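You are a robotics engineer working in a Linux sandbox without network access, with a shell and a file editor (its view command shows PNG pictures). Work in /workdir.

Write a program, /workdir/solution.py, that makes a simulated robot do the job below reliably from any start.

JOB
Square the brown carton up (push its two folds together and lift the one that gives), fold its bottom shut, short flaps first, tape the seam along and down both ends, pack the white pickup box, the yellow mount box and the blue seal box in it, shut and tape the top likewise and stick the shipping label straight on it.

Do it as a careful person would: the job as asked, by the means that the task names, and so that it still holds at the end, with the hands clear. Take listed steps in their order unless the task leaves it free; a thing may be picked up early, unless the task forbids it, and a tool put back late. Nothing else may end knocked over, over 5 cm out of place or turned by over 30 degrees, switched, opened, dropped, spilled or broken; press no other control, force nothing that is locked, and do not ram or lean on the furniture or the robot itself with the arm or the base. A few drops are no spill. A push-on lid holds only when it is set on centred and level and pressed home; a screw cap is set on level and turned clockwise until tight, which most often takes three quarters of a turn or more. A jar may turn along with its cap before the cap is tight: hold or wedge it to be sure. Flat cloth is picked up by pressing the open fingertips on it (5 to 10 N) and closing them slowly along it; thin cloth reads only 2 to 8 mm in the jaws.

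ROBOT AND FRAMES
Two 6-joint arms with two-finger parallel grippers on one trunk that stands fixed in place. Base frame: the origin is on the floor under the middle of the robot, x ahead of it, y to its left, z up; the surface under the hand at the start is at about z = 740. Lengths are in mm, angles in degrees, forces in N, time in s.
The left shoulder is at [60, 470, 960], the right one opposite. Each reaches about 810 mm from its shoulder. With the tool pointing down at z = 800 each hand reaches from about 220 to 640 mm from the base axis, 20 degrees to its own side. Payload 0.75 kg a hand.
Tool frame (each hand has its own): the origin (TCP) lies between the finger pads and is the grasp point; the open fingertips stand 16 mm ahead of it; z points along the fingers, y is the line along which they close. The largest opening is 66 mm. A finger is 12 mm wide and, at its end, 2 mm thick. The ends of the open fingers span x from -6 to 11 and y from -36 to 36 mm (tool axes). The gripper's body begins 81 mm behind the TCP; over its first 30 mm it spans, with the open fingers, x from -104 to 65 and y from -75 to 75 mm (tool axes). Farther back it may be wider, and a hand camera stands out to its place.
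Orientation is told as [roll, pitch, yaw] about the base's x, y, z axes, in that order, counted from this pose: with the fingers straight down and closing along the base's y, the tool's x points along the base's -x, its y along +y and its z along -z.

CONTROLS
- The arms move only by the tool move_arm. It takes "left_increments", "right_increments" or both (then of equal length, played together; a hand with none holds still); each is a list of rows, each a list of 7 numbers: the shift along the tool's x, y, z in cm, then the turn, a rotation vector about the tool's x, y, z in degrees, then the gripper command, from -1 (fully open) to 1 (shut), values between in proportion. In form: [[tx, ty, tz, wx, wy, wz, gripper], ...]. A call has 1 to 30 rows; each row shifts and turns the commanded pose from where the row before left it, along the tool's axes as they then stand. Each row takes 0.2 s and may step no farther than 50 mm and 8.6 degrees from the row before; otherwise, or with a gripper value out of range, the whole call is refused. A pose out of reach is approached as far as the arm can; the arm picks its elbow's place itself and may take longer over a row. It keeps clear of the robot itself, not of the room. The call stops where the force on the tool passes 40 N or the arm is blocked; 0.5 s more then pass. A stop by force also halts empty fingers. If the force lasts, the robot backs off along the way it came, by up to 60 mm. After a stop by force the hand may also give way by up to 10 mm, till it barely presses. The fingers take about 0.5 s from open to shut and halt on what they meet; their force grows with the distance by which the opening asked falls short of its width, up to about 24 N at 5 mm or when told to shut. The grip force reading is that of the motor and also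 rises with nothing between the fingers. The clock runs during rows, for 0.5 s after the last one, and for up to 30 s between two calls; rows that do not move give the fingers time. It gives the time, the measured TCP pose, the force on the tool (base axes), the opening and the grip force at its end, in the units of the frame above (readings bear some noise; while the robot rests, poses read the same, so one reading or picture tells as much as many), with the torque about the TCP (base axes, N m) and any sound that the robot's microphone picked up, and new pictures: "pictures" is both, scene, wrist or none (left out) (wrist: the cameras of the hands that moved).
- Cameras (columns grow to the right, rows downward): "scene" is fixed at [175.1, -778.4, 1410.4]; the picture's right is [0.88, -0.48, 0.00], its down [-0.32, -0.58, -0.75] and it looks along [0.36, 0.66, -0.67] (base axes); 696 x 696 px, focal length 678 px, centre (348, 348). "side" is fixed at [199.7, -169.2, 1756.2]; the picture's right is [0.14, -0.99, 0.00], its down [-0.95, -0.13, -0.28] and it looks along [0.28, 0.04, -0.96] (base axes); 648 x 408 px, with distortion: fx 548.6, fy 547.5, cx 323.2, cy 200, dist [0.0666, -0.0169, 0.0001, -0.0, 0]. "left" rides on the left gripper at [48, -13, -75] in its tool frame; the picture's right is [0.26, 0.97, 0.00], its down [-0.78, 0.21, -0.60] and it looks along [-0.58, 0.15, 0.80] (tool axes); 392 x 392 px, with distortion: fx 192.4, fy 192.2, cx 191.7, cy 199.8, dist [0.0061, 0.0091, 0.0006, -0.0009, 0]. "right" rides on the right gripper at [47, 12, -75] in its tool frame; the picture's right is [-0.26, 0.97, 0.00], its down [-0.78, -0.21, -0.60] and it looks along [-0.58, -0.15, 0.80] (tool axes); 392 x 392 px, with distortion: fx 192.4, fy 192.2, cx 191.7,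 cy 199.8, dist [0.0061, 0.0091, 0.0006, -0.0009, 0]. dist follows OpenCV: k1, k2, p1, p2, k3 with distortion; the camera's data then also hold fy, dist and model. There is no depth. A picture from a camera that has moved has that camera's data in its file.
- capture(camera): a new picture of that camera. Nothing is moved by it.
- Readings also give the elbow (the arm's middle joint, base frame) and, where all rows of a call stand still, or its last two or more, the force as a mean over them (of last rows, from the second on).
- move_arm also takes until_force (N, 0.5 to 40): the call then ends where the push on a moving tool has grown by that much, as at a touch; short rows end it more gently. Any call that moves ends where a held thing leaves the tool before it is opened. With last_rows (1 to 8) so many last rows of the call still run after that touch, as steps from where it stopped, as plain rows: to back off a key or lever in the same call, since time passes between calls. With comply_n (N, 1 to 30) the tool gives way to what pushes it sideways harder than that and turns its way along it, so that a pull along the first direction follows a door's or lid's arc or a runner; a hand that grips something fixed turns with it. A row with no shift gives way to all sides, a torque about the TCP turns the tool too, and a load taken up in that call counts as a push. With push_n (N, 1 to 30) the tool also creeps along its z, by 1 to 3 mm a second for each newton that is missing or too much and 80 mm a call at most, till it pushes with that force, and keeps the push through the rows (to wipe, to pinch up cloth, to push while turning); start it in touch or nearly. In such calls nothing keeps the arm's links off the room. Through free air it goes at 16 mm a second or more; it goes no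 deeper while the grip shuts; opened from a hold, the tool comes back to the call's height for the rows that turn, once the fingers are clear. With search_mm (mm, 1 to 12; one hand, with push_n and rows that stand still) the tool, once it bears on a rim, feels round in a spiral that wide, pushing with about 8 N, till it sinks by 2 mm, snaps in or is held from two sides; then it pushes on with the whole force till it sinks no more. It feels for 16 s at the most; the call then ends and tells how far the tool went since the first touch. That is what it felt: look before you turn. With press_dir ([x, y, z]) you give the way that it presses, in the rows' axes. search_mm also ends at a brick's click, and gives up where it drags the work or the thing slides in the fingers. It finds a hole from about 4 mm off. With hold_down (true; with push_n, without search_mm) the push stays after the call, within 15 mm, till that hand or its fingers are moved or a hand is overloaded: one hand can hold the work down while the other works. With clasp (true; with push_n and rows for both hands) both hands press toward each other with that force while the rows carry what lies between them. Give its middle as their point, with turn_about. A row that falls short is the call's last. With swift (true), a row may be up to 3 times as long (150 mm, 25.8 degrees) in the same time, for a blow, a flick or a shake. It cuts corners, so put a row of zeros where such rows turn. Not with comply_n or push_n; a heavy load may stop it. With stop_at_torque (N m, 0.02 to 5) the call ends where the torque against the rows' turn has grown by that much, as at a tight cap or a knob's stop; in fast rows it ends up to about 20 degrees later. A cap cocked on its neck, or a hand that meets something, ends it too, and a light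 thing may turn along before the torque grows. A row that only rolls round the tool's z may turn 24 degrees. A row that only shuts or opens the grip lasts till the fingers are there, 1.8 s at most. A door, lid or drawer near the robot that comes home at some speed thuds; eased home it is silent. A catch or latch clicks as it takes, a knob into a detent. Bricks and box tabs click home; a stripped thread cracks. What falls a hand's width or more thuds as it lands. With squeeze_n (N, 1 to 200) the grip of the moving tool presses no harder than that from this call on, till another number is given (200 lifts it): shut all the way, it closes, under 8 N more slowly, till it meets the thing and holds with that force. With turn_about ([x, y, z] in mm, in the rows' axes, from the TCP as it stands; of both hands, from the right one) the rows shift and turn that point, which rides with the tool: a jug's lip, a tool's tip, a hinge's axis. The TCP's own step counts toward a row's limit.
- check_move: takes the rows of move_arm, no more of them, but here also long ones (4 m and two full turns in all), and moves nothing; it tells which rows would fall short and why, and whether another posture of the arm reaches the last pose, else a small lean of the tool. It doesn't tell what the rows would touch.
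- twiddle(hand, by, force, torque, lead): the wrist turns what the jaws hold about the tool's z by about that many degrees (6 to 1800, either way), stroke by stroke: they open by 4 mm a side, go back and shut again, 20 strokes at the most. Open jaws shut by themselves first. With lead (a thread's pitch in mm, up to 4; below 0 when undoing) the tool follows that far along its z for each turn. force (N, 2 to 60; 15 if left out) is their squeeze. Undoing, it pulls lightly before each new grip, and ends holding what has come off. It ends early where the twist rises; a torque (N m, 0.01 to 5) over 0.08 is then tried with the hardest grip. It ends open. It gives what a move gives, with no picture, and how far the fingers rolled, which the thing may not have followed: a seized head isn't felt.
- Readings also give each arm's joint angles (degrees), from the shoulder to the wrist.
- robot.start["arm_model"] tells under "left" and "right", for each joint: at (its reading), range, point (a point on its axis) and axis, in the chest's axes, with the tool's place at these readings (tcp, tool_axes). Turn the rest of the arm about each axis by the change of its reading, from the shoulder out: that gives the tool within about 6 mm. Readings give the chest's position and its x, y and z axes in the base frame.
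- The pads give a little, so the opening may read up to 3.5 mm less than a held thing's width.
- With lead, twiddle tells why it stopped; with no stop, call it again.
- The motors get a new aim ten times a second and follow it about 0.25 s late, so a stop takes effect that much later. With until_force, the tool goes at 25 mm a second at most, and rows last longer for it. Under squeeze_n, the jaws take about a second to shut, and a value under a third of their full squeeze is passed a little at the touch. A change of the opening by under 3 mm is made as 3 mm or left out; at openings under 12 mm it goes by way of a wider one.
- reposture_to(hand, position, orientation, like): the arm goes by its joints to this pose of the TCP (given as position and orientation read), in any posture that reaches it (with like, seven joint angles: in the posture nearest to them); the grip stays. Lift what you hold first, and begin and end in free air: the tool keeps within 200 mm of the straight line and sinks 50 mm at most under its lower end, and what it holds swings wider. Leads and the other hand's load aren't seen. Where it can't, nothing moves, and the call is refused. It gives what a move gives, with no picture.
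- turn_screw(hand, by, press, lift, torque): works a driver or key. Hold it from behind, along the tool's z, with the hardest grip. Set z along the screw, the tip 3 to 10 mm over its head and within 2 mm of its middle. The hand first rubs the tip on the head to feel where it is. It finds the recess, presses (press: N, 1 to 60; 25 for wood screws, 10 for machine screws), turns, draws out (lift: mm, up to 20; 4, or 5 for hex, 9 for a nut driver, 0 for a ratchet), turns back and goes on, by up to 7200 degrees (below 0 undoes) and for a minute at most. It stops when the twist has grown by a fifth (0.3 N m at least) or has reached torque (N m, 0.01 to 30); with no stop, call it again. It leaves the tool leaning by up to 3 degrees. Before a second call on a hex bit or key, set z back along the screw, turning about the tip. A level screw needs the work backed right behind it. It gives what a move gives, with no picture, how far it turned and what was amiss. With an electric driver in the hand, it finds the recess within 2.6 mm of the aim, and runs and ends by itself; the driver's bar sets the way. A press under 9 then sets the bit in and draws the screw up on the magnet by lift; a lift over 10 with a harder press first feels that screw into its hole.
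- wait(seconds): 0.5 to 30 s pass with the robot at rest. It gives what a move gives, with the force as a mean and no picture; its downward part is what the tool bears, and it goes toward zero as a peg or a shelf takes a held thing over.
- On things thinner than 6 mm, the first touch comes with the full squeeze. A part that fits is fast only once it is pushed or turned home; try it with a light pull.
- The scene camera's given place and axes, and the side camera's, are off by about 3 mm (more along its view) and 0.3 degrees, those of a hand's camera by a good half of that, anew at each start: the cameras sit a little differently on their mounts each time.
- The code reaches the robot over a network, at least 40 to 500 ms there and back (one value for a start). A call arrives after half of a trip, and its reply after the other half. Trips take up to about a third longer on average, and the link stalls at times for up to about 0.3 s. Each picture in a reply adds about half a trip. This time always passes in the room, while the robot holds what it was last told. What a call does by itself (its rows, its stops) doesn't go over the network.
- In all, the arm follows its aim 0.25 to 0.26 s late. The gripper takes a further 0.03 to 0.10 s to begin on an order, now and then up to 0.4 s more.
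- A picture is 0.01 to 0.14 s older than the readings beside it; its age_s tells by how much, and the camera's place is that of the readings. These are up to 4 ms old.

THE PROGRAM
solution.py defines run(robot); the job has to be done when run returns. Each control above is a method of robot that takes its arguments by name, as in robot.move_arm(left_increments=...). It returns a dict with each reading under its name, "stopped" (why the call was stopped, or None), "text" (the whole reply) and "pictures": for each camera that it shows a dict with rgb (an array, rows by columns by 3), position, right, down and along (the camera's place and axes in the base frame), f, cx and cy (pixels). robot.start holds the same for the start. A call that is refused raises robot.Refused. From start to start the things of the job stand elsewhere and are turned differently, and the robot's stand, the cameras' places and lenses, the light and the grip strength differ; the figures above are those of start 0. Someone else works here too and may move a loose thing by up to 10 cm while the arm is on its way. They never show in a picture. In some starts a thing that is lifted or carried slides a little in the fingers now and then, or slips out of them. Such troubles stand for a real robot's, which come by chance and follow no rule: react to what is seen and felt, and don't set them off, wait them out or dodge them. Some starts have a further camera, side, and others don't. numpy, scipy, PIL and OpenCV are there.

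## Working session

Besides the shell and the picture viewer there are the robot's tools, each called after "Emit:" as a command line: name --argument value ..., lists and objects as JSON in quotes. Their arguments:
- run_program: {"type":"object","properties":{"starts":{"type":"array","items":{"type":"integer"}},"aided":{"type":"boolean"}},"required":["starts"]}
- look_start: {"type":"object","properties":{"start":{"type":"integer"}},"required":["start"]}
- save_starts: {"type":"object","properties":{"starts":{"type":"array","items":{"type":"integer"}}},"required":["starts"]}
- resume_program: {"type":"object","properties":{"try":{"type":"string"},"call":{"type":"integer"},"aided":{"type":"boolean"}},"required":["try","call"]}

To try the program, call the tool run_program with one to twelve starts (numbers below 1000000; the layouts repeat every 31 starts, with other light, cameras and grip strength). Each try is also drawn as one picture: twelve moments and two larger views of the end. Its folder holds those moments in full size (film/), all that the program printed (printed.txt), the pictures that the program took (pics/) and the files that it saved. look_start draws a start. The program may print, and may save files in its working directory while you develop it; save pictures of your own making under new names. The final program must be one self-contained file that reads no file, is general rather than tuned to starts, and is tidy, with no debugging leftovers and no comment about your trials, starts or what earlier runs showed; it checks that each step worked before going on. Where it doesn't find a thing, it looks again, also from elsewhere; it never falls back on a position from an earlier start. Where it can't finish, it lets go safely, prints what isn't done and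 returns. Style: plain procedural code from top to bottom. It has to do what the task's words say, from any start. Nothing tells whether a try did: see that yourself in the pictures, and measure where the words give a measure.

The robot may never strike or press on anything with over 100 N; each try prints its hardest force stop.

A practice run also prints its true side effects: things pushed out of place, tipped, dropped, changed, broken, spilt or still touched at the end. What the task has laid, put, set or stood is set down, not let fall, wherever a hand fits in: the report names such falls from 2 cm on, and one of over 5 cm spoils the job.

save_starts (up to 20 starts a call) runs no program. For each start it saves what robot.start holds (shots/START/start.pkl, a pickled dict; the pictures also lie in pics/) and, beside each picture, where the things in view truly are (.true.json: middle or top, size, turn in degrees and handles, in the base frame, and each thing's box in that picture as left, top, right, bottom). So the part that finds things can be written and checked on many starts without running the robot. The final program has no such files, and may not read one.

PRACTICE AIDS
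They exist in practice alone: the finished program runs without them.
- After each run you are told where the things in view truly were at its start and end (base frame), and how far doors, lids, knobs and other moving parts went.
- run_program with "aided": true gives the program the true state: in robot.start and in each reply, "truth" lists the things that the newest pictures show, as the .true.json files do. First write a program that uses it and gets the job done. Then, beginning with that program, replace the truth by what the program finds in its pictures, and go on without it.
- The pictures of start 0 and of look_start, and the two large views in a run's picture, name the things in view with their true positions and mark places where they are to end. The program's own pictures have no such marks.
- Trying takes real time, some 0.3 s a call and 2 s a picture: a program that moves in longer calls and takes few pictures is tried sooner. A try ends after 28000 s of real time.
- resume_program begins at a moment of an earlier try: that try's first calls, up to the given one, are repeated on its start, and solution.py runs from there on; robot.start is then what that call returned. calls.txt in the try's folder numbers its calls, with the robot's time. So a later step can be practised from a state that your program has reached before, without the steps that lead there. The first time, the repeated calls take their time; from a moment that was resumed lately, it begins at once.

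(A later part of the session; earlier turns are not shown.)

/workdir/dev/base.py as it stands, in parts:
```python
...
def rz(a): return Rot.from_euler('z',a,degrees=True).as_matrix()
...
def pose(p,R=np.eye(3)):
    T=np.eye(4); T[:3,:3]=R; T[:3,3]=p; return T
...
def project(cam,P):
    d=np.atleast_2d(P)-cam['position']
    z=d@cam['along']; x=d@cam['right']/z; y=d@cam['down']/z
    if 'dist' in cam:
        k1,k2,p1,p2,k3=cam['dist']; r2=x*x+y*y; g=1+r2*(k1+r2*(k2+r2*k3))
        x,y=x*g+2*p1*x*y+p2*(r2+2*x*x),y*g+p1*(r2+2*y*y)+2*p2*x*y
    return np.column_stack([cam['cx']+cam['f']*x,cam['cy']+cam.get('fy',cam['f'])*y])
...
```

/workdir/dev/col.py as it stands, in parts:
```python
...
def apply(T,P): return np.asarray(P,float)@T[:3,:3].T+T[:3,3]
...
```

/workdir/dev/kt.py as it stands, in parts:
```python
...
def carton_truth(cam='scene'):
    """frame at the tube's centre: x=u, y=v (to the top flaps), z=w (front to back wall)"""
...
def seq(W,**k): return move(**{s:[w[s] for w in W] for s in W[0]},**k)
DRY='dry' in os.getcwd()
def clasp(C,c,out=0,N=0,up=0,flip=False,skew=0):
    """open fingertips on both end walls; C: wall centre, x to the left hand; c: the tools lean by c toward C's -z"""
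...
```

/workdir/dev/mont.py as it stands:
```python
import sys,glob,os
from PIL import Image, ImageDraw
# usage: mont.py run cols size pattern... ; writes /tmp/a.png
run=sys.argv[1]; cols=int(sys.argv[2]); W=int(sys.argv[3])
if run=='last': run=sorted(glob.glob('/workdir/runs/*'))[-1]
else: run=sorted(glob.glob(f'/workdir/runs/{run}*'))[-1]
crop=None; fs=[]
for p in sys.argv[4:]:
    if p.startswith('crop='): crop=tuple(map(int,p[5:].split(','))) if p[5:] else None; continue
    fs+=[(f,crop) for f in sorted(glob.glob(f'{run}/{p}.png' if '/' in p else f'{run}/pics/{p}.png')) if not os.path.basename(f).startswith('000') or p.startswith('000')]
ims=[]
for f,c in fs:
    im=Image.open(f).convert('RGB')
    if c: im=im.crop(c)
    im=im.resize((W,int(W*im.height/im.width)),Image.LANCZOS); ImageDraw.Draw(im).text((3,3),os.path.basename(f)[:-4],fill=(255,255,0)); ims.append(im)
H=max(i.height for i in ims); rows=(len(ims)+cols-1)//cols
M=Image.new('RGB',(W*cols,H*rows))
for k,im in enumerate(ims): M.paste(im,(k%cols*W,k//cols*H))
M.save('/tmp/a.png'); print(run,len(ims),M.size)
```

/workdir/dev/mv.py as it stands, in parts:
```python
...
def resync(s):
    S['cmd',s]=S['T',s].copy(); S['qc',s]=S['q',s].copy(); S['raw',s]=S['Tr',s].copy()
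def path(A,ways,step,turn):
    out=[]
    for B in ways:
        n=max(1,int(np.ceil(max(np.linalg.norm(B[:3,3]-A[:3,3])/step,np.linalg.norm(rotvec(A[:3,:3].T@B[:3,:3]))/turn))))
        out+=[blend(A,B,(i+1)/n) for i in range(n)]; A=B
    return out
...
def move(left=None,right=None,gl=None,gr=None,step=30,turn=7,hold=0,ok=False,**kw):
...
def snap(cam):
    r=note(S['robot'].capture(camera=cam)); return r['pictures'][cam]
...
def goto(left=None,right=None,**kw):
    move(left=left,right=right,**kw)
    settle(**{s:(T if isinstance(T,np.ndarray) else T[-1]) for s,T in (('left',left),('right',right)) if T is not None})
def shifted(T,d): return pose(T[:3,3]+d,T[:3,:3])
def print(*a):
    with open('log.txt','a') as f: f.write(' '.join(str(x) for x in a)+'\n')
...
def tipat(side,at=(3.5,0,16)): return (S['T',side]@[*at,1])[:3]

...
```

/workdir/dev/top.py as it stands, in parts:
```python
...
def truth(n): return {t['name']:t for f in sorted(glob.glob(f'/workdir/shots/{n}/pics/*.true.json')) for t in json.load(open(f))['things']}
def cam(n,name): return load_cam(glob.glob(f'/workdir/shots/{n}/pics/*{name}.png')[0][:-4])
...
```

View /tmp/a.png

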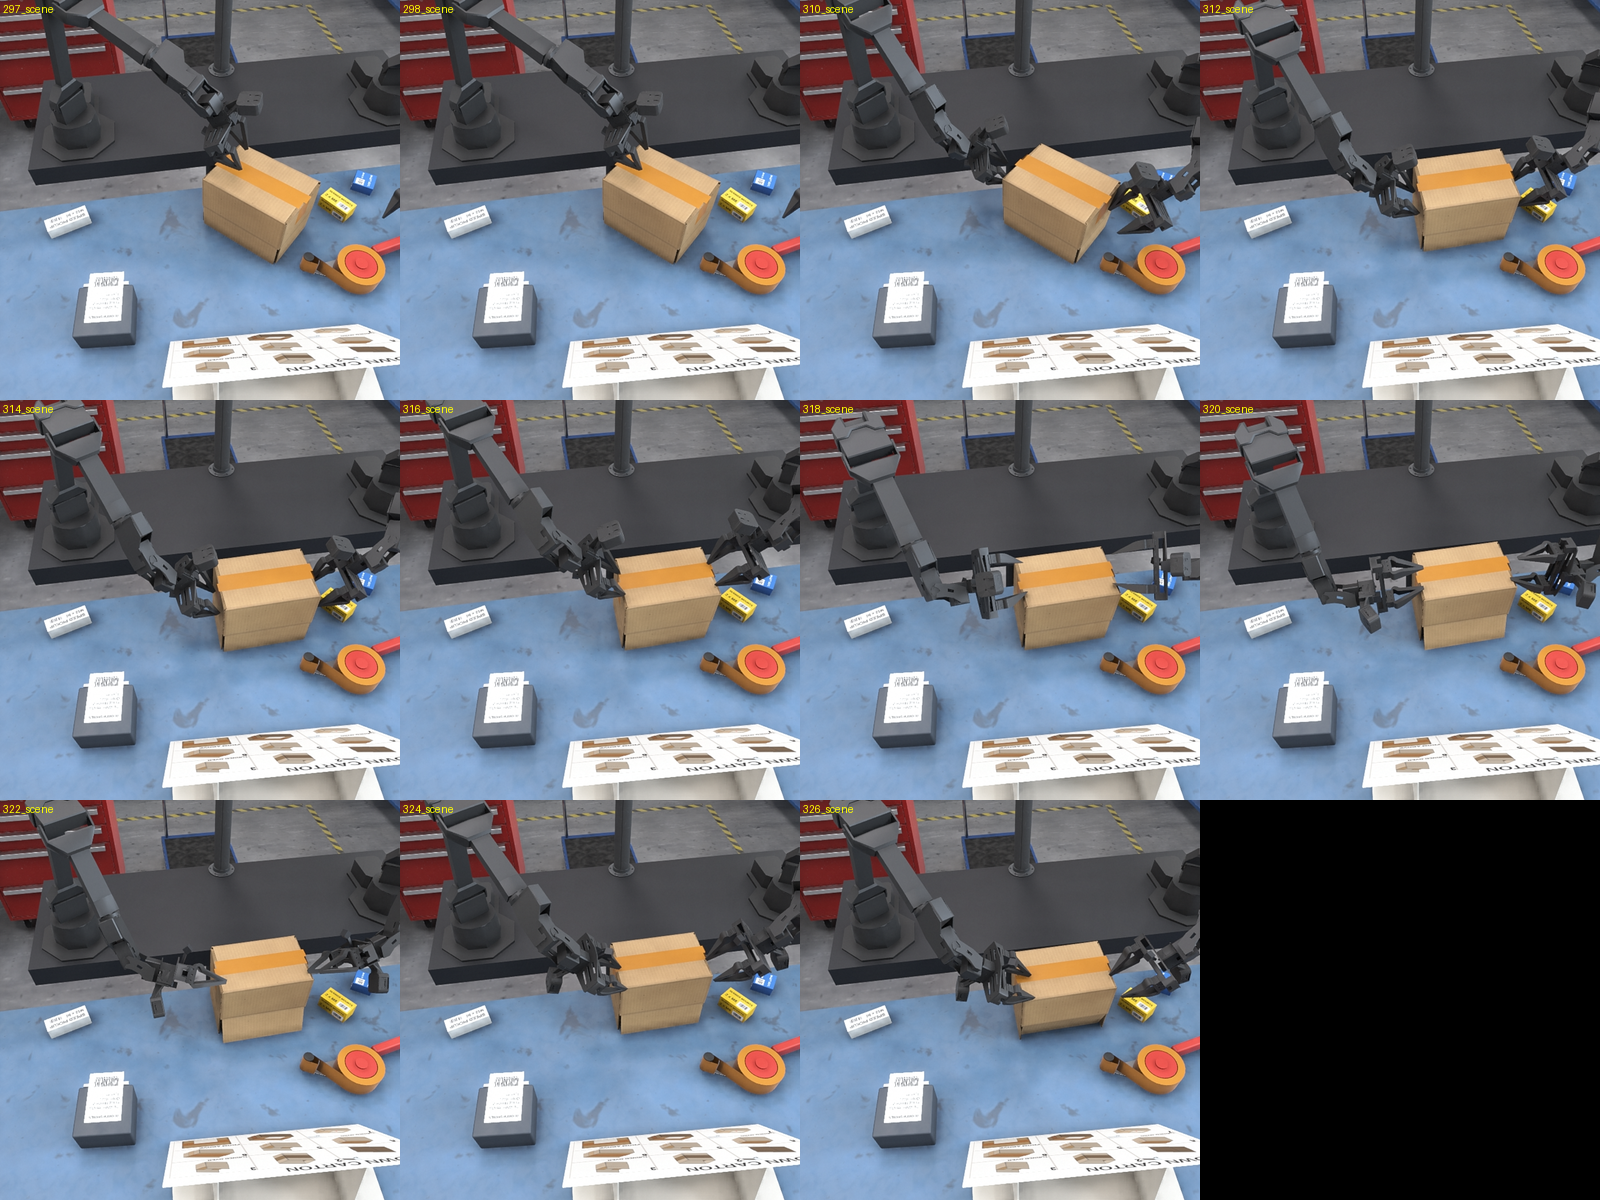

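```bash
cd /workdir; sed -n 246,266p runs/060_start10/calls.txt; cat > solution.py <<'E'
import sys; sys.path.insert(0,'/workdir/dev')
from tp import *
S['resume']='060'
@guard
def run(robot):
    def lk(t):
        if not DRY: snap('scene'); c=S['truth']['brown carton']; print(t,c['centre'],c.get('tilt'),*[f"{tipat(s,(-2.5,0,16))} F={S['F',s]}" for s in SIDES])
    C=pose([372,-1,860],rz(90))
    for N in (9,18):
        move(**clasp(C,45,0,N),step=5); lk('clasp %d'%N)
        for z in (8,16,24,32): move(**clasp(shifted(C,[0,0,z]),45,0,N),step=3); lk('z %d'%z)
        move(**clasp(C,45,0,N),step=4); lk('down'); move(**clasp(C,45,5),step=5)
    goto(**clasp(C,5,8)); move(**clasp(C,5,0),step=4)
    for N in (10,):
        move(**clasp(C,5,0,N),step=5); lk('level clasp %d'%N)
        for z in (8,16,24,32): move(**clasp(shifted(C,[0,0,z]),5,0,N),step=3); lk('z %d'%z)
        move(**clasp(C,5,0,N),step=4); lk('down'); move(**clasp(C,5,0),step=5)
    r=move(**clasp(C,5,0),hold=4,clasp=True,push_n=10); print(r['text'][:600]); lk('builtin')
    for s in SIDES: resync(s)
    r=move(**{s:shifted(S['cmd',s],[0,0,30]) for s in SIDES},step=3,clasp=True,push_n=10); lk('builtin up'); print(r['text'][:600])
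E
python dev/dry.py 060 351.4
```

```text
246 329.1 s capture
247 329.2 s capture
248 335.9 s move_arm
249 337.2 s move_arm
250 340.6 s move_arm
251 341.8 s move_arm
252 342.5 s move_arm
253 343.3 s move_arm
254 344.1 s move_arm
255 344.8 s move_arm
256 346.0 s move_arm
257 347.1 s move_arm
258 347.2 s capture
259 351.4 s move_arm
260 351.4 s capture
261 352.6 s move_arm
262 352.7 s capture
263 354.7 s move_arm
264 354.8 s capture
265 356.9 s move_arm
266 357.0 s capture
DRY ok 46 s
```

Emit:
resume_program --try "060_start10" --call 260 --aided true

```text
start 10: the program ran to its end; ended at 394 s after 47 calls; force stops 0; side effects: pack carton right is still touched; pack carton left is still touched; picture: runs/061_start10/film.png
truly, at the start (base frame, mm): white pickup box middle [309.0, -508.0, 757.0], turned -71.0 degrees; brown carton inside top [344.0, -109.0, 818.0], turned -87.0 degrees; yellow mount box middle [366.0, 218.0, 760.0], turned 34.0 degrees; blue seal box middle [341.0, 96.0, 755.0], turned -35.0 degrees; shipping label middle [568.0, -398.0, 815.0], turned -95.0 degrees; brown carton left bottom flap middle [302.0, -76.0, 748.0], turned to 0.0 degrees (shut 90.0, open 0.0); brown carton left wall middle [387.0, -72.0, 748.0], turned to 2.0 degrees (shut 90.0, open 0.0); brown carton front bottom flap middle [300.0, -111.0, 742.0], turned to 0.0 degrees (shut 90.0, open 0.0); brown carton left top flap middle [471.0, -67.0, 748.0], turned to 0.0 degrees (shut 90.0, open 0.0); brown carton front top flap middle [477.0, -102.0, 742.0], turned to 0.0 degrees (shut 90.0, open 0.0); brown carton back wall middle [396.0, -256.0, 751.0], turned to 178.0 degrees (shut 90.0, open 0.0); brown carton back bottom flap middle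 [307.0, -261.0, 751.0], turned to 0.0 degrees (shut 90.0, open 0.0); brown carton back top flap middle [484.0, -252.0, 751.0], turned to 0.0 degrees (shut 90.0, open 0.0); label feeder middle [594.0, -400.0, 777.0], turned -95.0 degrees; red tape gun middle [549.0, 230.0, 769.0], turned -78.0 degrees
truly, at the end (base frame, mm): brown carton middle [318.0, -1.0, 887.0], turned -90.0 degrees; white pickup box middle [309.0, -508.0, 757.0], turned -71.0 degrees; brown carton inside top [395.0, -1.0, 931.0], turned -90.0 degrees; yellow mount box middle [366.0, 218.0, 760.0], turned 34.0 degrees; blue seal box middle [297.0, 326.0, 755.0], turned -35.0 degrees; shipping label middle [568.0, -398.0, 815.0], turned -95.0 degrees; brown carton right wall middle [396.0, -115.0, 885.0], turned to 87.4 degrees (shut 90.0, open 0.0); brown carton left wall middle [394.0, 108.0, 888.0], turned to 87.4 degrees (shut 90.0, open 0.0); brown carton right bottom flap middle [397.0, -78.0, 932.0], turned to 89.9 degrees (shut 90.0, open 0.0); brown carton left bottom flap middle [393.0, 70.0, 934.0], turned to 89.9 degrees (shut 90.0, open 0.0); brown carton right top flap middle [395.0, -114.0, 800.0], turned to -0.0 degrees (shut 90.0, open 0.0); brown carton left top flap middle [393.0, 109.0, 803.0], turned to 1.3 degrees (shut 90.0, open 0.0); brown carton back bottom flap middle [434.0, -7.0, 937.0], turned to 90.2 degrees (shut 90.0, open 0.0); brown carton front bottom flap middle [356.0, -1.0, 937.0], turned to 90.2 degrees (shut 90.0, open 0.0); brown carton back wall middle [472.0, -6.0, 886.0], turned to 92.6 degrees (shut 90.0, open 0.0); brown carton front top flap middle [318.0, 0.0, 798.0], turned to 0.7 degrees (shut 90.0, open 0.0)
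truly, parts that move: brown carton left bottom flap turns from 90 (shut) to 0 (open) degrees: 0 at the start, 0 to 90 on the way, 89.9 at the end; brown carton left wall turns from 90 (shut) to 0 (open) degrees: 2 at the start, 2 to 87.4 on the way, 87.4 at the end; brown carton front bottom flap turns from 90 (shut) to 0 (open) degrees: 0 at the start, 0 to 90.3 on the way, 90.2 at the end; brown carton left top flap turns from 90 (shut) to 0 (open) degrees: 0 at the start, 0 to 1.3 on the way, 1.3 at the end; brown carton front top flap turns from 90 (shut) to 0 (open) degrees: 0 at the start, 0 to 1.7 on the way, 0.7 at the end; brown carton back wall turns from 90 (shut) to 0 (open) degrees: 178 at the start, 92.6 to 178 on the way, 92.6 at the end; brown carton back bottom flap turns from 90 (shut) to 0 (open) degrees: 0 at the start, 0 to 90.3 on the way, 90.2 at the end; brown carton back top flap turns from 90 (shut) to 0 (open) degrees: 0 at the start, 0 to 1.1 on the way, 0.7 at the end
```

```bash
cd /workdir; cat runs/061_start10/log.txt | cut -c1-260
```

```text
clasp 9 [297.0, -2.0, 866.0] 90 [374.6 112.3 855.3] F=[10.6  3.2 -4.7] [ 372.3 -114.   855. ] F=[11.5 -3.5 -4.5]
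z 8 [297.0, -3.0, 866.0] 90 [373.5 112.3 862.5] F=[ 6.8  4.5 -6.7] [ 371.2 -114.1  861.3] F=[ 5.4 -4.6 -7.2]
z 16 [297.0, -3.0, 866.0] 90 [370.2 112.5 867.9] F=[ 1.2  6.4 -6.9] [ 368.9 -113.8  867.8] F=[ 1.5 -5.3 -8. ]
z 24 [297.0, -3.0, 866.0] 90 [368.8 111.7 876.9] F=[ 1.1  5.9 -7.6] [ 367.2 -114.4  875.6] F=[-0.3 -6.9 -8.2]
z 32 [297.0, -4.0, 866.0] 90 [368.9 111.5 884.6] F=[ 1.4  6.5 -7.2] [ 366.4 -114.9  882.2] F=[-0.3 -6.  -7.7]
down [297.0, -3.0, 866.0] 90 [375.1 111.8 866.7] F=[1.5 9.9 4.4] [ 374.8 -114.3  866.1] F=[ 2.4 -8.5  4.5]
clasp 18 [297.0, -3.0, 866.0] 90 [372.6 111.3 863.5] F=[-3.3 19.   4.3] [ 371.4 -114.7  863.3] F=[ -0.5 -17.9   0.6]
z 8 [297.0, -3.0, 866.0] 90 [370.6 111.3 863.5] F=[-0.7 16.5 -3.4] [ 368.2 -114.7  861.7] F=[ -2.1 -15.6  -6.2]
z 16 [297.0, -4.0, 866.0] 90 [369.7 110.9 868.2] F=[ 2.4 15.5 -6.9] [ 365.9 -114.8  866.8] F=[ -0.7 -16.6  -8.1]
z 24 [297.0, -3.0, 866.0] 90 [368.9 111.2 875.2] F=[ 2.1 15.2 -7. ] [ 365.8 -114.8  874.3] F=[ -1.2 -15.9  -8.8]
z 32 [297.0, -3.0, 866.0] 90 [368.6 111.5 883.5] F=[ 1.2 14.9 -7.2] [ 365.7 -114.6  881.6] F=[ -1.3 -16.8  -8.4]
down [297.0, -2.0, 866.0] 90 [374.7 111.9 866.8] F=[ 3.  17.3  5.2] [ 374.3 -114.   865.9] F=[  1.8 -17.6   4.4]
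level clasp 10 [298.0, -4.0, 867.0] 90 [371.  109.9 864.4] F=[ 0.5  8.3 -1.8] [ 371.  -115.1  862.5] F=[ -0.5 -11.2  -2.4]
z 8 [299.0, -4.0, 870.0] 90 [372.3 110.3 867.3] F=[  5.2   6.  -10.3] [ 372.1 -114.5  865.8] F=[  5.   -6.9 -10.1]
z 16 [300.0, -3.0, 878.0] 90 [373.2 110.5 874.7] F=[ 7.2  7.6 -9.3] [ 372.8 -114.1  874.2] F=[  6.8  -7.6 -10.5]
z 24 [300.0, -3.0, 886.0] 90 [373.7 111.  882.4] F=[  6.2   6.6 -10.4] [ 373.3 -114.   882.7] F=[  6.2  -7.2 -10.5]
z 32 [300.0, -3.0, 894.0] 90 [373.4 110.7 890.4] F=[  6.5   8.5 -10.5] [ 373.2 -114.2  890.3] F=[ 5.6 -6.6 -9.7]
down [297.0, -4.0, 870.0] 90 [371.  110.5 866.4] F=[-6.  13.7  4.8] [ 370.7 -114.6  866.8] F=[ -6.5 -12.9   5.2]
clock: 391.0
left_position: [373.5, 119.4, 856.1]
left_orientation: [5.8, -82.8, -97.1]
left_force: [-5.0, 13.7, 3.7]
left_mean force: [-5.01, 10.49, 4.54]
left_torque: [-0.25, 0.04, -0.57]
left_opening: 65.9
left_gripper_force: 0.0
left_joint angles: [25.6, 38.8, 0.0, 118.0, 109.8, 74.0, -158.8]
left_elbow: [271.0, 369.1, 1157.1]
right_position: [371.2, -127.6, 866.4]
right_orientation: [-15.6, -85.9, 107.3]
right_force: [-8.5, -14.5, 5.7]
right_mean force: [-6.91, -10.71, 5.3]
right_torque: [0.14, 0.01, 0.52]
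right_opening: 65.9
right_gripper_force: 0.1
right_joint angles: [24.3, 38.5, 0.0, 
builtin [308.0, -3.0, 867.0] 90 [383.3 112.  866.2] F=[-5.  13.7  3.7] [ 380.1 -114.3  864.4] F=[ -8.5 -14.5   5.7]
builtin up [318.0, -1.0, 887.0] 90 [394.3 114.1 886.8] F=[ 5.5 12.9 -8.6] [ 388.1 -113.7  882.5] F=[  4.7 -12.5 -10.1]
clock: 393.7
left_position: [384.7, 121.1, 876.8]
left_orientation: [0.5, -82.5, -90.1]
left_force: [5.5, 12.9, -8.6]
left_torque: [-0.41, 0.05, -0.46]
left_opening: 65.8
left_gripper_force: 0.0
left_joint angles: [25.0, 35.2, 0.0, 118.0, 109.6, 72.0, -154.8]
left_elbow: [261.0, 375.9, 1171.0]
right_position: [378.8, -126.8, 884.3]
right_orientation: [-5.9, -85.4, 96.5]
right_force: [4.7, -12.5, -10.1]
right_torque: [0.22, 0.05, 0.38]
right_opening: 65.9
right_gripper_force: 0.1
right_joint angles: [24.2, 35.2, 0.0, 119.1, 109.6, 75.7, -156.3]
right_elbow: [262.0, -378.9, 1171.0]
left joints a
```

```bash
cd /workdir
cat > solution.py <<'E'
import sys; sys.path.insert(0,'/workdir/dev')
from tp import *
S['resume']='060'
@guard
def run(robot):
    def lk(t):
        if not DRY: K=carton_truth(); print(t,*[f"{apply(inv(K),tipat(s))} F={S['F',s]}" for s in SIDES],'t=%.1f'%S['clock'])
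    C=pose([372,-1,866],rz(90)); N=11; up=-12
    move(**clasp(C,45,15),step=8); goto(**clasp(C,0,10,up=up)); move(**clasp(C,0,0,up=up),step=4); move(**clasp(C,0,0,N,up=up),step=5); lk('clasp')
    C2=pose([390,0,930],rz(90)); move(**clasp(C2,0,0,N,up=up),step=10); lk('lift')
    for a in range(0,180,45):
        seq([clasp(C2@pose([0,0,0],rx(b)),-50*max(0,b-90)/90,0,N,up=up) for b in np.linspace(a,a+45,9)[1:]],step=15,turn=8); lk('roll %d'%(a+45))
    C3=C2@pose([0,0,0],rx(180)); C3[2,3]=820; move(**clasp(C3,-50,0,N,up=up),step=15); lk('low')
    C3[2,3]=790; move(**clasp(C3,-50,0,N,up=up),step=6); lk('down')
    move(**clasp(C3,-50,0,up=up),step=6); move(**clasp(C3,-50,30,up=up),step=8); move(**{s:shifted(T,[0,0,120]) for s,T in clasp(C3,-50,60).items()}); lk('end')
E
python dev/dry.py 060 351.4
```

```text
DRY ok 29 s
```

Emit:
resume_program --try "060_start10" --call 260 --aided true

```text
start 10: the program ran to its end; ended at 372 s after 18 calls; force stops 1, the hardest at 40 N; side effects: pack carton back top is still touched; pack carton right top is still touched; picture: runs/062_start10/film.png
truly, at the start (base frame, mm): white pickup box middle [309.0, -508.0, 757.0], turned -71.0 degrees; brown carton inside top [344.0, -109.0, 818.0], turned -87.0 degrees; yellow mount box middle [366.0, 218.0, 760.0], turned 34.0 degrees; blue seal box middle [341.0, 96.0, 755.0], turned -35.0 degrees; shipping label middle [568.0, -398.0, 815.0], turned -95.0 degrees; brown carton left bottom flap middle [302.0, -76.0, 748.0], turned to 0.0 degrees (shut 90.0, open 0.0); brown carton left wall middle [387.0, -72.0, 748.0], turned to 2.0 degrees (shut 90.0, open 0.0); brown carton front bottom flap middle [300.0, -111.0, 742.0], turned to 0.0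 degrees (shut 90.0, open 0.0); brown carton left top flap middle [471.0, -67.0, 748.0], turned to 0.0 degrees (shut 90.0, open 0.0); brown carton front top flap middle [477.0, -102.0, 742.0], turned to 0.0 degrees (shut 90.0, open 0.0); brown carton back wall middle [396.0, -256.0, 751.0], turned to 178.0 degrees (shut 90.0, open 0.0); brown carton back bottom flap middle [307.0, -261.0, 751.0], turned to 0.0 degrees (shut 90.0, open 0.0); brown carton back top flap middle [484.0, -252.0, 751.0], turned to 0.0 degrees (shut 90.0, open 0.0); label feeder middle [594.0, -400.0, 777.0], turned -95.0 degrees; red tape gun middle [549.0, 230.0, 769.0], turned -78.0 degrees
truly, at the end (base frame, mm): brown carton middle [492.0, 2.0, 792.0], turned -92.0 degrees; white pickup box middle [309.0, -508.0, 757.0], turned -71.0 degrees; brown carton inside top [415.0, 5.0, 748.0], turned -92.0 degrees; yellow mount box middle [366.0, 218.0, 760.0], turned 34.0 degrees; blue seal box middle [297.0, 326.0, 755.0], turned -35.0 degrees; shipping label middle [568.0, -398.0, 815.0], turned -95.0 degrees; brown carton left top flap middle [419.0, 100.0, 875.0], turned to 20.5 degrees (shut 90.0, open 0.0); brown carton right top flap middle [411.0, -95.0, 874.0], turned to 22.2 degrees (shut 90.0, open 0.0); brown carton back top flap middle [333.0, 2.0, 881.0], turned to -8.1 degrees (shut 90.0, open 0.0); brown carton left wall middle [419.0, 114.0, 792.0], turned to 87.6 degrees (shut 90.0, open 0.0); brown carton right wall middle [411.0, -110.0, 792.0], turned to 87.6 degrees (shut 90.0, open 0.0); brown carton front top flap middle [491.0, 2.0, 881.0], turned to 0.8 degrees (shut 90.0, open 0.0); brown carton back wall middle [338.0, 2.0, 792.0], turned to 92.4 degrees (shut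 90.0, open 0.0); brown carton left bottom flap middle [419.0, 76.0, 746.0], turned to 89.9 degrees (shut 90.0, open 0.0); brown carton right bottom flap middle [411.0, -72.0, 746.0], turned to 89.9 degrees (shut 90.0, open 0.0); brown carton back bottom flap middle [376.0, 0.0, 742.0], turned to 90.3 degrees (shut 90.0, open 0.0)
truly, parts that move: brown carton left bottom flap turns from 90 (shut) to 0 (open) degrees: 0 at the start, 0 to 90 on the way, 89.9 at the end; brown carton left wall turns from 90 (shut) to 0 (open) degrees: 2 at the start, 2 to 87.6 on the way, 87.6 at the end; brown carton front bottom flap turns from 90 (shut) to 0 (open) degrees: 0 at the start, 0 to 90.3 on the way, 90.3 at the end; brown carton left top flap turns from 90 (shut) to 0 (open) degrees: 0 at the start, 0 to 20.6 on the way, 20.5 at the end; brown carton front top flap turns from 90 (shut) to 0 (open) degrees: 0 at the start, 0 to 1.2 on the way, 0.8 at the end; brown carton back wall turns from 90 (shut) to 0 (open) degrees: 178 at the start, 92.4 to 178 on the way, 92.4 at the end; brown carton back bottom flap turns from 90 (shut) to 0 (open) degrees: 0 at the start, 0 to 90.3 on the way, 90.3 at the end; brown carton back top flap turns from 90 (shut) to 0 (open) degrees: 0 at the start, -8.2 to 0.7 on the way, -8.1 at the end
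```

```bash
cd /workdir; cat runs/062_start10/log.txt | cut -c1-260; python dev/mont.py last 3 450 '*scene'
```

```text
K [372.2  -0.9 866.3] u [0.03, -1.0, 0.0] v [-0.0, -0.0, -1.0] res 0.7 theta 87.4
clasp [-111.6   10.7    3.2] F=[-2.5 10.5 -0.6] [113.3  13.1  -4.8] F=[ -7.6 -13.9   1.8] t=358.6
K [389.3   0.9 921.6] u [0.02, -1.0, -0.0] v [-0.02, 0.0, -1.0] res 0.5 theta 87.4
lift [-111.6   10.9    3. ] F=[-0.4 11.3 -8.6] [113.5  13.3  -4.5] F=[ -2.  -11.5  -7.5] t=360.7
K [392.3   1.2 924.6] u [0.01, -1.0, -0.04] v [-0.7, 0.02, -0.71] res 0.6 theta 87.4
roll 45 [-111.4   13.6    5.8] F=[ 9.2  7.2 -9.5] [113.2  11.4  -5.3] F=[ 8.9 -6.2 -8.8] t=362.9
K [391.3   1.7 925.8] u [-0.02, -1.0, -0.05] v [-1.0, 0.02, -0.0] res 0.6 theta 87.4
roll 90 [-110.8   13.3    9.5] F=[  7.2   8.4 -11.1] [113.5  10.5  -6.7] F=[ 7.9 -7.3 -6.3] t=365.3
K [405.4  -0.8 898.5] u [-0.04, -1.0, -0.04] v [-0.71, 0.0, 0.71] res 0.5 theta 87.4
roll 135 [-114.7   35.9    0.3] F=[ 4.2 10.6 -7.4] [115.9  34.7 -17.7] F=[ 7.1 -9.2 -6.9] t=367.6
K [413.    5.4 792.3] u [-0.04, -1.0, 0.0] v [0.0, 0.0, 1.0] res 0.5 theta 87.6
roll 180 [-89.8 153.3  45.4] F=[-6.6  4.7 -1.2] [106.  149.8  40.2] F=[-9.  -6.2 -1.9] t=370.0
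STOP stopped in row 8 (right hand): the force on the tool passed its limit at 40 N (the readings are from after the
halt t=372.3 l p=[376.  85. 914.] e=[0. 0. 0.] F=[ 0. -0.  0.] o=65.7 r p=[373. -82. 918.] e=[0. 0. 0.] F=[-1.  0. -0.] o=65.8
/workdir/runs/062_start10 8 (1350, 1350)
```

View /tmp/a.png

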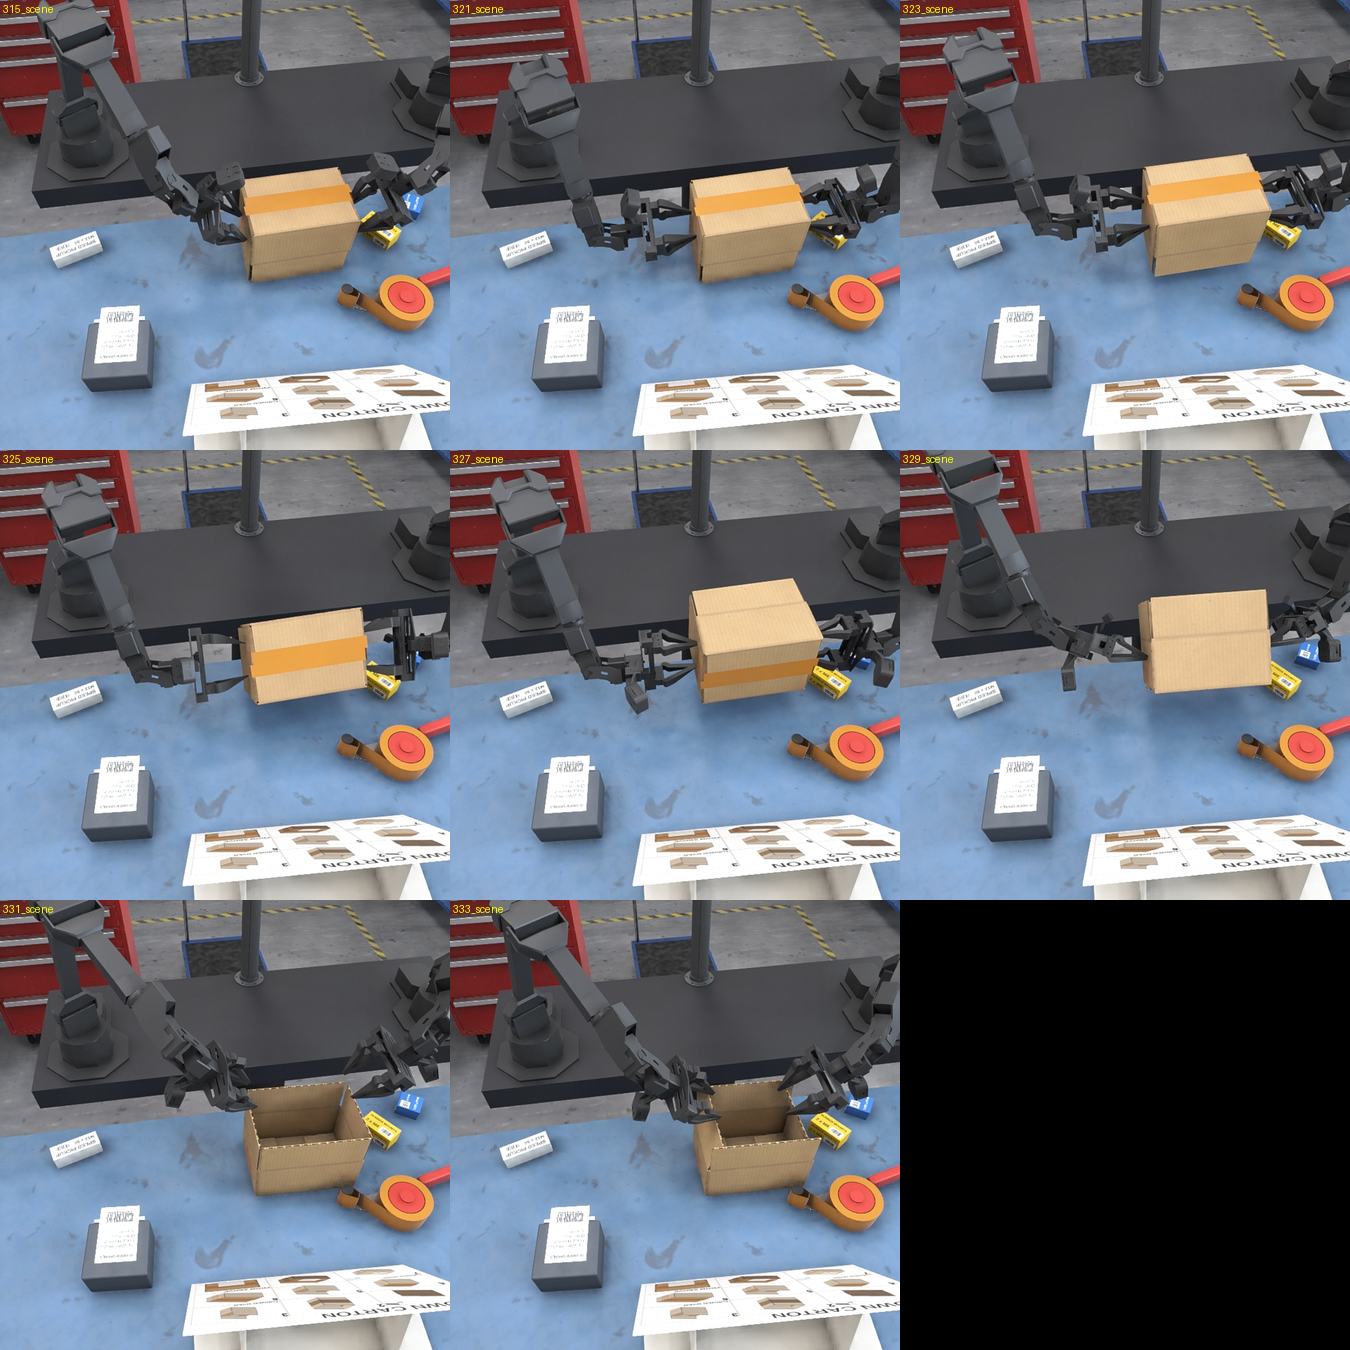

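```bash
cd /workdir
python - <<'E'
import json,glob
for s in (10,15):
    for f in sorted(glob.glob(f'/workdir/shots/{s}/pics/*.true.json'))[:1]:
        d=json.load(open(f)); print(f,[k for k in d if k!='things']); print([ {k:v for k,v in t.items() if k!='box'} for t in d['things'] if 'flap' not in t['name']][:12] if s==10 else '')
E
cat dev/top.py; ls shots/10 shots/10/pics
```

```text
/workdir/shots/10/pics/000_left.true.json ['time_s']
[{'name': 'white pickup box', 'centre': [309.0, -508.0, 757.0], 'size': [110.0, 40.0, 34.0], 'yaw': -71.0, 'tilt': 0, 'foot_top_z': [740.0, 774.0]}, {'name': 'brown carton inside', 'top': [344.0, -109.0, 818.0], 'size': [208.0, 138.0], 'yaw': -87.0}, {'name': 'yellow mount box', 'centre': [366.0, 218.0, 760.0], 'size': [85.0, 46.0, 40.0], 'yaw': 34.0, 'tilt': 0, 'foot_top_z': [740.0, 780.0]}, {'name': 'blue seal box', 'centre': [341.0, 96.0, 755.0], 'size': [56.0, 56.0, 30.0], 'yaw': -35.0, 'tilt': 0, 'foot_top_z': [740.0, 770.0]}, {'name': 'shipping label', 'centre': [568.0, -398.0, 815.0], 'size': [76.0, 114.0, 0.0], 'yaw': -95.0, 'tilt': 0, 'foot_top_z': [814.0, 816.0]}, {'name': 'brown carton left wall', 'centre': [387.0, -72.0, 748.0], 'moves': 'turns', 'axis': [-1.0, -0.05, 0.0], 'pivot': [390.0, -147.0, 749.0], 'now': 2.0, 'shut_open': [90.0, 0.0]}, {'name': 'brown carton back wall', 'centre': [396.0, -256.0, 751.0], 'moves': 'turns', 'axis': [-1.0, -0.05, 0.0], 'pivot': [401.0, -366.0, 749.0], 'now': 178.0, 'shut_open': [90.0, 0.0]}, {'name': 'label feeder', 'centre': [594.0, -400.0, 777.0], 'size': [120.0, 118.0, 75.0], 'yaw': -95.0, 'tilt': 0, 'foot_top_z': [740.0, 815.0]}, {'name': 'red tape gun', 'centre': [549.0, 230.0, 769.0], 'size': [307.0, 125.0, 58.0], 'yaw': -78.0, 'tilt': 0, 'foot_top_z': [740.0, 798.0], 'handles':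 [[512.0, 317.0, 769.0]]}]
/workdir/shots/15/pics/000_left.true.json ['time_s']

from base import *
import glob,sys
from PIL import Image
def truth(n): return {t['name']:t for f in sorted(glob.glob(f'/workdir/shots/{n}/pics/*.true.json')) for t in json.load(open(f))['things']}
def cam(n,name): return load_cam(glob.glob(f'/workdir/shots/{n}/pics/*{name}.png')[0][:-4])
def warp(c,z=740,k=3.):
    xs=np.arange(850,100,-k); ys=np.arange(600,-700,-k); X,Y=np.meshgrid(xs,ys,indexing='ij')
    P=np.c_[X.ravel(),Y.ravel(),np.full(X.size,z)]; px=project(c,P); px[(P-c['position'])@c['along']<0]=-9
    return cv2.remap(c['rgb'],px[:,0].reshape(X.shape).astype('f4'),px[:,1].reshape(X.shape).astype('f4'),cv2.INTER_LINEAR)
if __name__=='__main__':
    ims=[]
    for n in map(int,sys.argv[2:]):
        im=warp(cam(n,sys.argv[1])).copy(); P=lambda x,y:(int((600-y)/3),int((850-x)/3))
        for s in (470,-470): cv2.circle(im,P(60,s),200,(255,255,0),1)
        cv2.line(im,P(178,600),P(178,-700),(255,0,0),1); cv2.putText(im,str(n),(4,20),0,.7,(255,0,255),2); ims.append(im)
    while len(ims)%4: ims.append(ims[0]*0)
    Image.fromarray(np.vstack([np.hstack(ims[i:i+4]) for i in range(0,len(ims),4)])).save('/tmp/a.png')
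shots/10:
pics
start.pkl

shots/10/pics:
000_left.json
000_left.png
000_left.true.json
000_right.json
000_right.png
000_right.true.json
000_scene.json
000_scene.png
000_scene.true.json
000_side.json
000_side.png
000_side.true.json
```

```bash
cd /workdir/dev; cat > /tmp/t.py <<'E'
import sys; sys.path.insert(0,'/workdir/dev')
from top import *
k=4.2; ims=[]
def W(c):
    xs=np.arange(800,100,-k); ys=np.arange(600,-660,-k); X,Y=np.meshgrid(xs,ys,indexing='ij')
    P=np.c_[X.ravel(),Y.ravel(),np.full(X.size,740)]; px=project(c,P); px[(P-c['position'])@c['along']<0]=-9
    return cv2.remap(c['rgb'],px[:,0].reshape(X.shape).astype('f4'),px[:,1].reshape(X.shape).astype('f4'),cv2.INTER_AREA)
for n in range(31):
    im=W(cam(n,'scene')).copy(); P=lambda x,y:(int((600-y)/k),int((800-x)/k)); t=truth(n)
    for s in (470,-470): cv2.circle(im,P(60,s),int(600/k),(255,255,0),1)
    cv2.line(im,P(178,600),P(178,-700),(255,0,0),1); cv2.putText(im,str(n),(4,18),0,.6,(255,0,255),2)
    for nm,v in t.items():
        if 'size' in v and 'centre' in v and 'carton' not in nm:
            c=np.array(v['centre'][:2]); R=rz(v['yaw'])[:2,:2]; h=np.array(v['size'][:2])/2
            cv2.polylines(im,[np.array([P(*(c+R@(h*q))) for q in ([1,1],[1,-1],[-1,-1],[-1,1])])],True,(0,255,0),1)
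    cv2.circle(im,P(380,0),2,(0,0,255),-1)
    ims.append(im)
while len(ims)%5: ims.append(ims[0]*0)
Image.fromarray(np.vstack([np.hstack(ims[i:i+5]) for i in range(0,len(ims),5)])).save('/tmp/a.png')
E
python /tmp/t.py
```

```text
(no output)
```

View /tmp/a.png

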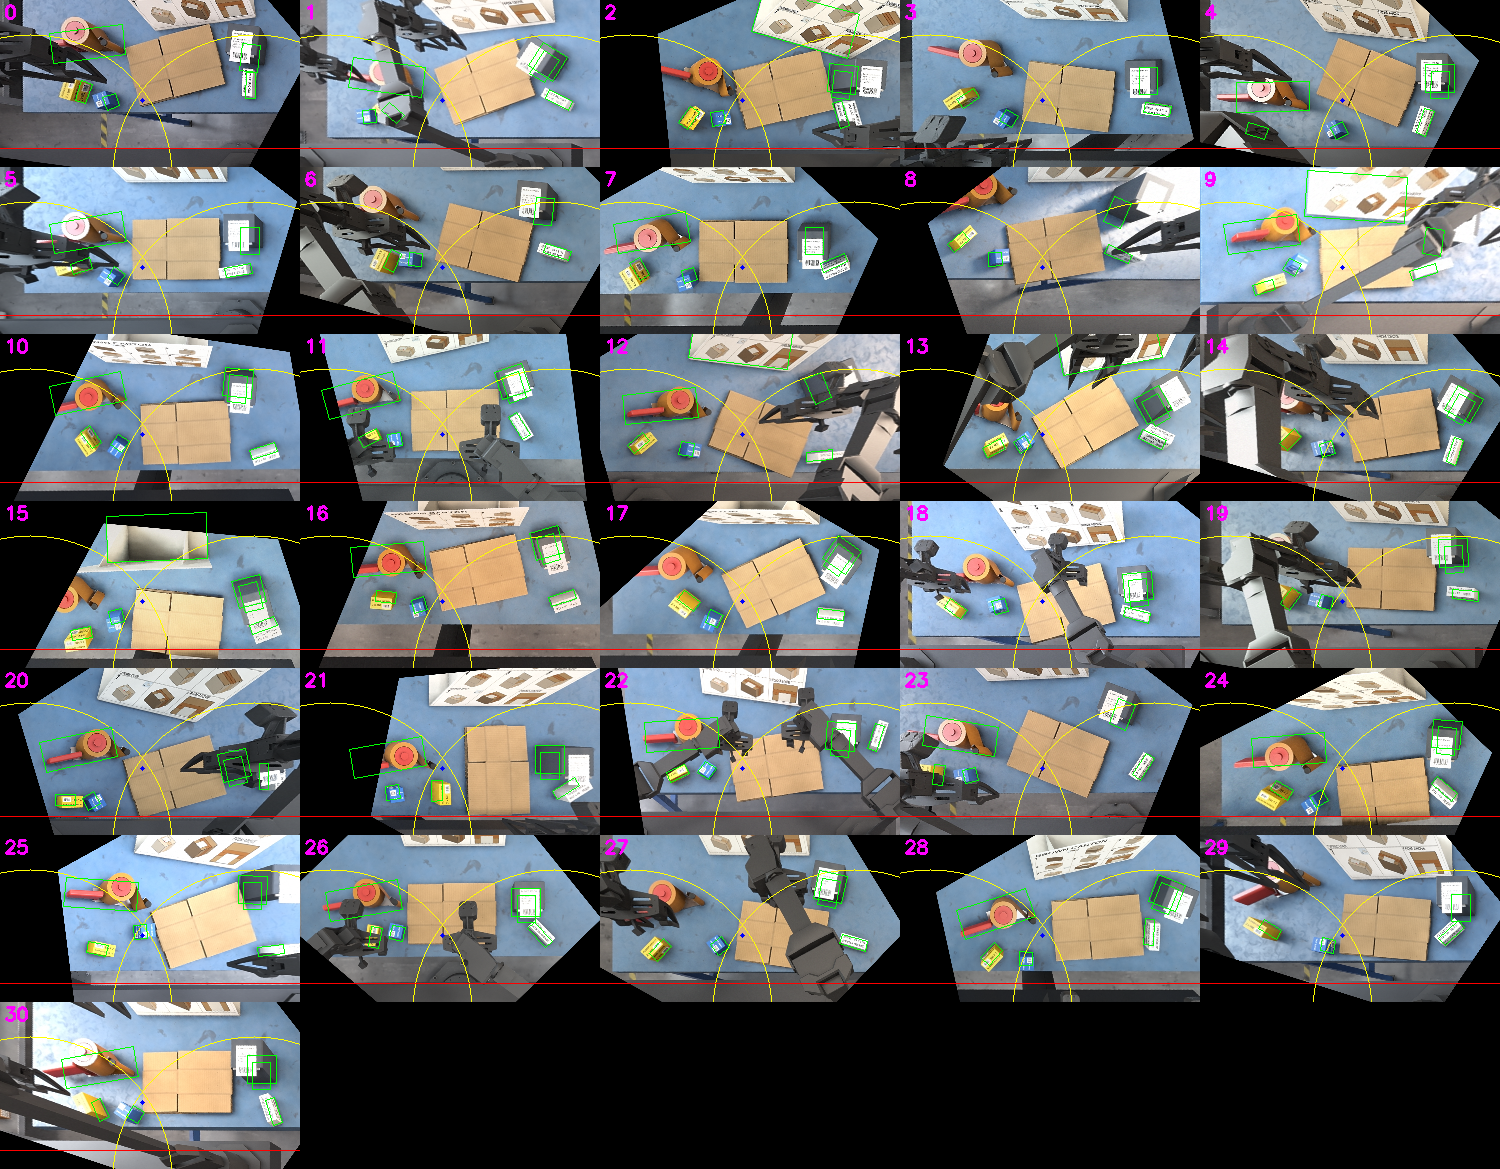

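```bash
cd /workdir/dev; cat > /tmp/t.py <<'E'
import sys; sys.path.insert(0,'/workdir/dev')
from top import *
names=set()
for n in range(31):
    t=truth(n); names|=set(t)
    f=lambda k:('%4d %4d %4d'%(*t[k]['centre'][:2],t[k]['yaw']) if k in t else ' '*14)
    c=t.get('brown carton'); 
    if c: u=rz(c['yaw'])[:,0]; m=np.array(c['centre'])+75*u; cs='%4d %4d %4d'%(m[0],m[1],c['yaw'])
    elif 'brown carton inside' in t: c=t['brown carton inside']; u=rz(c['yaw'])[:,0]; m=np.array(c['top'])+75*u+rz(c['yaw'])[:,1]*43.5; cs='%4d %4d %4d'%(m[0],m[1],c['yaw'])
    else: cs=' '*14
    lf=[k for k in t if 'leaf' in k or 'instr' in k]
    cams=[os.path.basename(p)[4:-4] for p in sorted(glob.glob(f'/workdir/shots/{n}/pics/*.png'))]
    print('%2d'%n,'C',cs,'|G',f('red tape gun'),'|Y',f('yellow mount box'),'|B',f('blue seal box'),'|W',f('white pickup box'),'|F',f('label feeder'),'|L',f(lf[0]) if lf else '', 'side' in cams, np.round(cam(n,'scene')['position']).astype(int))
print([n for n in names if 'carton' not in n])
E
python /tmp/t.py
```

```text
 0 C  521 -142  -75 |G  615  232  -83 |Y  413  248  -18 |B  373  132 -160 |W  441 -453  178 |F                |L  True [ 175 -778 1410]
 1 C  459 -174  -70 |G  475  234  -98 |Y  325  210   48 |B  310  308  -84 |W  380 -488 -118 |F  541 -442 -123 |L  True [ -226 -1695  2271]
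 2 C  421 -154  -77 |G                |Y  306  227  -35 |B  303  104  -80 |W  318 -412 -163 |F  469 -420  -95 |L  703 -263 -106 True [ 319  560 1470]
 3 C  390 -113  -97 |G                |Y  386  313  -56 |B  302  142  148 |W  340 -482   82 |F                |L  True [ 602 -768 1514]
 4 C  447 -113 -112 |G  394  294  -89 |Y  249  361 -107 |B  251   14 -152 |W  287 -346  -19 |F  470 -408  -91 |L  True [ 130 -733 1462]
 5 C  458 -150  -90 |G  524  231  -80 |Y  383  258  -71 |B  341  111 -126 |W  364 -401  100 |F                |L  True [ 268 -794 1418]
 6 C  488 -184 -105 |G                |Y  405  211  155 |B  411  115   85 |W  442 -482   73 |F                |L  True [   52 -1028  1662]
 7 C  458    0  -90 |G  524  381  -80 |Y  371  434   31 |B  345  225  -74 |W  398 -383  113 |F                |L  True [ 947 -472 1557]
 8 C  456  -36  -80 |G                |Y  485  354  -49 |B  413  200  -87 |W  434 -318 -114 |F                |L  True [ 176  746 1386]
 9 C  404  -75  -88 |G  516  339  -82 |Y  294  331  106 |B  379  214 -120 |W  359 -340  -74 |F                |L  675  -55  -94 True [-417 1596 2124]
10 C  391 -181  -87 |G  549  230  -78 |Y  366  218   34 |B  341   96  -35 |W  309 -508  -71 |F  594 -400  -95 |L  True [ 957 -244 1595]
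11 C  440  -48  -88 |G  541  344  -75 |Y  362  305  116 |B  354  201 -170 |W  414 -323 -148 |F  600 -291  -72 |L  True [ 332  -95 1761]
12 C  388  -63 -112 |G  497  347  -84 |Y  343  438  130 |B  317  235 -102 |W  289 -322  -85 |F                |L  773    8  -97 True [ 163 1085 1661]
13 C  431 -166  -60 |G                |Y  320  206  -63 |B  336   86 -145 |W  357 -459 -115 |F  502 -463  -60 |L  759 -278  -80 True [-383  415 1699]
14 C  415 -214  -81 |G                |Y  356  218  136 |B  317   65   16 |W  308 -471  161 |F  504 -509 -120 |L  True [ 110 -794 1478]
15 C  294 -141  -95 |G                |Y  242  258   99 |B  313  110  -77 |W  278 -506  -69 |F  420 -447  -75 |L  646  -59  -88 True [1015 -230 1444]
16 C  499 -147  -78 |G  556  228  -85 |Y  398  240  -95 |B  364   99 -164 |W  391 -503  -72 |F  624 -437  -75 |L  True [1024 -205 1599]
17 C  452 -131  -65 |G                |Y  380  226 -128 |B  306  120  -23 |W  322 -371  -96 |F  574 -417 -125 |L  True [1016 -444 1465]
18 C  364 -101  -75 |G                |Y  346  365 -126 |B  357  181  -74 |W  321 -395 -105 |F  438 -400  -85 |L  True [ -59 -903 2265]
19 C  466 -212  -92 |G                |Y  388  218  142 |B  374   72 -106 |W  404 -515  -95 |F  581 -465  -88 |L  True [   98 -1059  1709]
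20 C  345 -117  -74 |G  456  269  -78 |Y  245  324   91 |B  241  217   30 |W  343 -509    0 |F  391 -384  -77 |L  True [ 252  687 1441]
21 C  374 -218 -179 |G  424  231  -80 |Y  284   25    2 |B  277  211   98 |W  295 -518  -58 |F  416 -450  -90 |L  True [ 537  575 1439]
22 C  390 -134  -81 |G  518  256  -86 |Y  357  274  -64 |B  370  150  146 |W  508 -560  161 |F  511 -413  -94 |L  True [-137 -122 2123]
23 C  443  -73 -112 |G  514  346  -99 |Y  351  438  174 |B  350  303 -168 |W  386 -423  -34 |F                |L  True [ 246 -672 1575]
24 C  285 -175  -84 |G  454  227  -86 |Y  286  255   59 |B  253  100 -148 |W  292 -427 -131 |F  520 -437  -95 |L  True [ 880 -617 1410]
25 C  414 -237  -71 |G  550  174  -94 |Y  321  192   78 |B  393   10 -176 |W  315 -540  -84 |F  569 -461  -91 |L  True [ 315  610 1350]
26 C  457  -35  -90 |G  524  331  -80 |Y  368  284  -10 |B  388  191  168 |W  380 -408   44 |F  516 -350  -90 |L  True [ 312 -184 1780]
27 C  376 -166  -98 |G                |Y  317  345  -43 |B  335   95 -144 |W  347 -466   74 |F  581 -368 -101 |L  True [  20 -513 1657]
28 C  416 -222  -85 |G  469  198  -72 |Y  300  214  137 |B  281   71   -1 |W  392 -447  177 |F  556 -521 -111 |L  True [ 868  110 1664]
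29 C  416 -183  -95 |G                |Y  403  304 -122 |B  335   63  -11 |W  389 -457  -48 |F                |L  True [  63 -814 1422]
30 C  458 -200  -90 |G  524  181  -80 |Y  348  178 -154 |B  327   30   56 |W  340 -550   18 |F  516 -500  -90 |L  True [ -143 -1107  1518]
['red tape gun', 'shipping label', 'white pickup box', 'label feeder', 'yellow mount box', 'blue seal box', 'leaflet']
```

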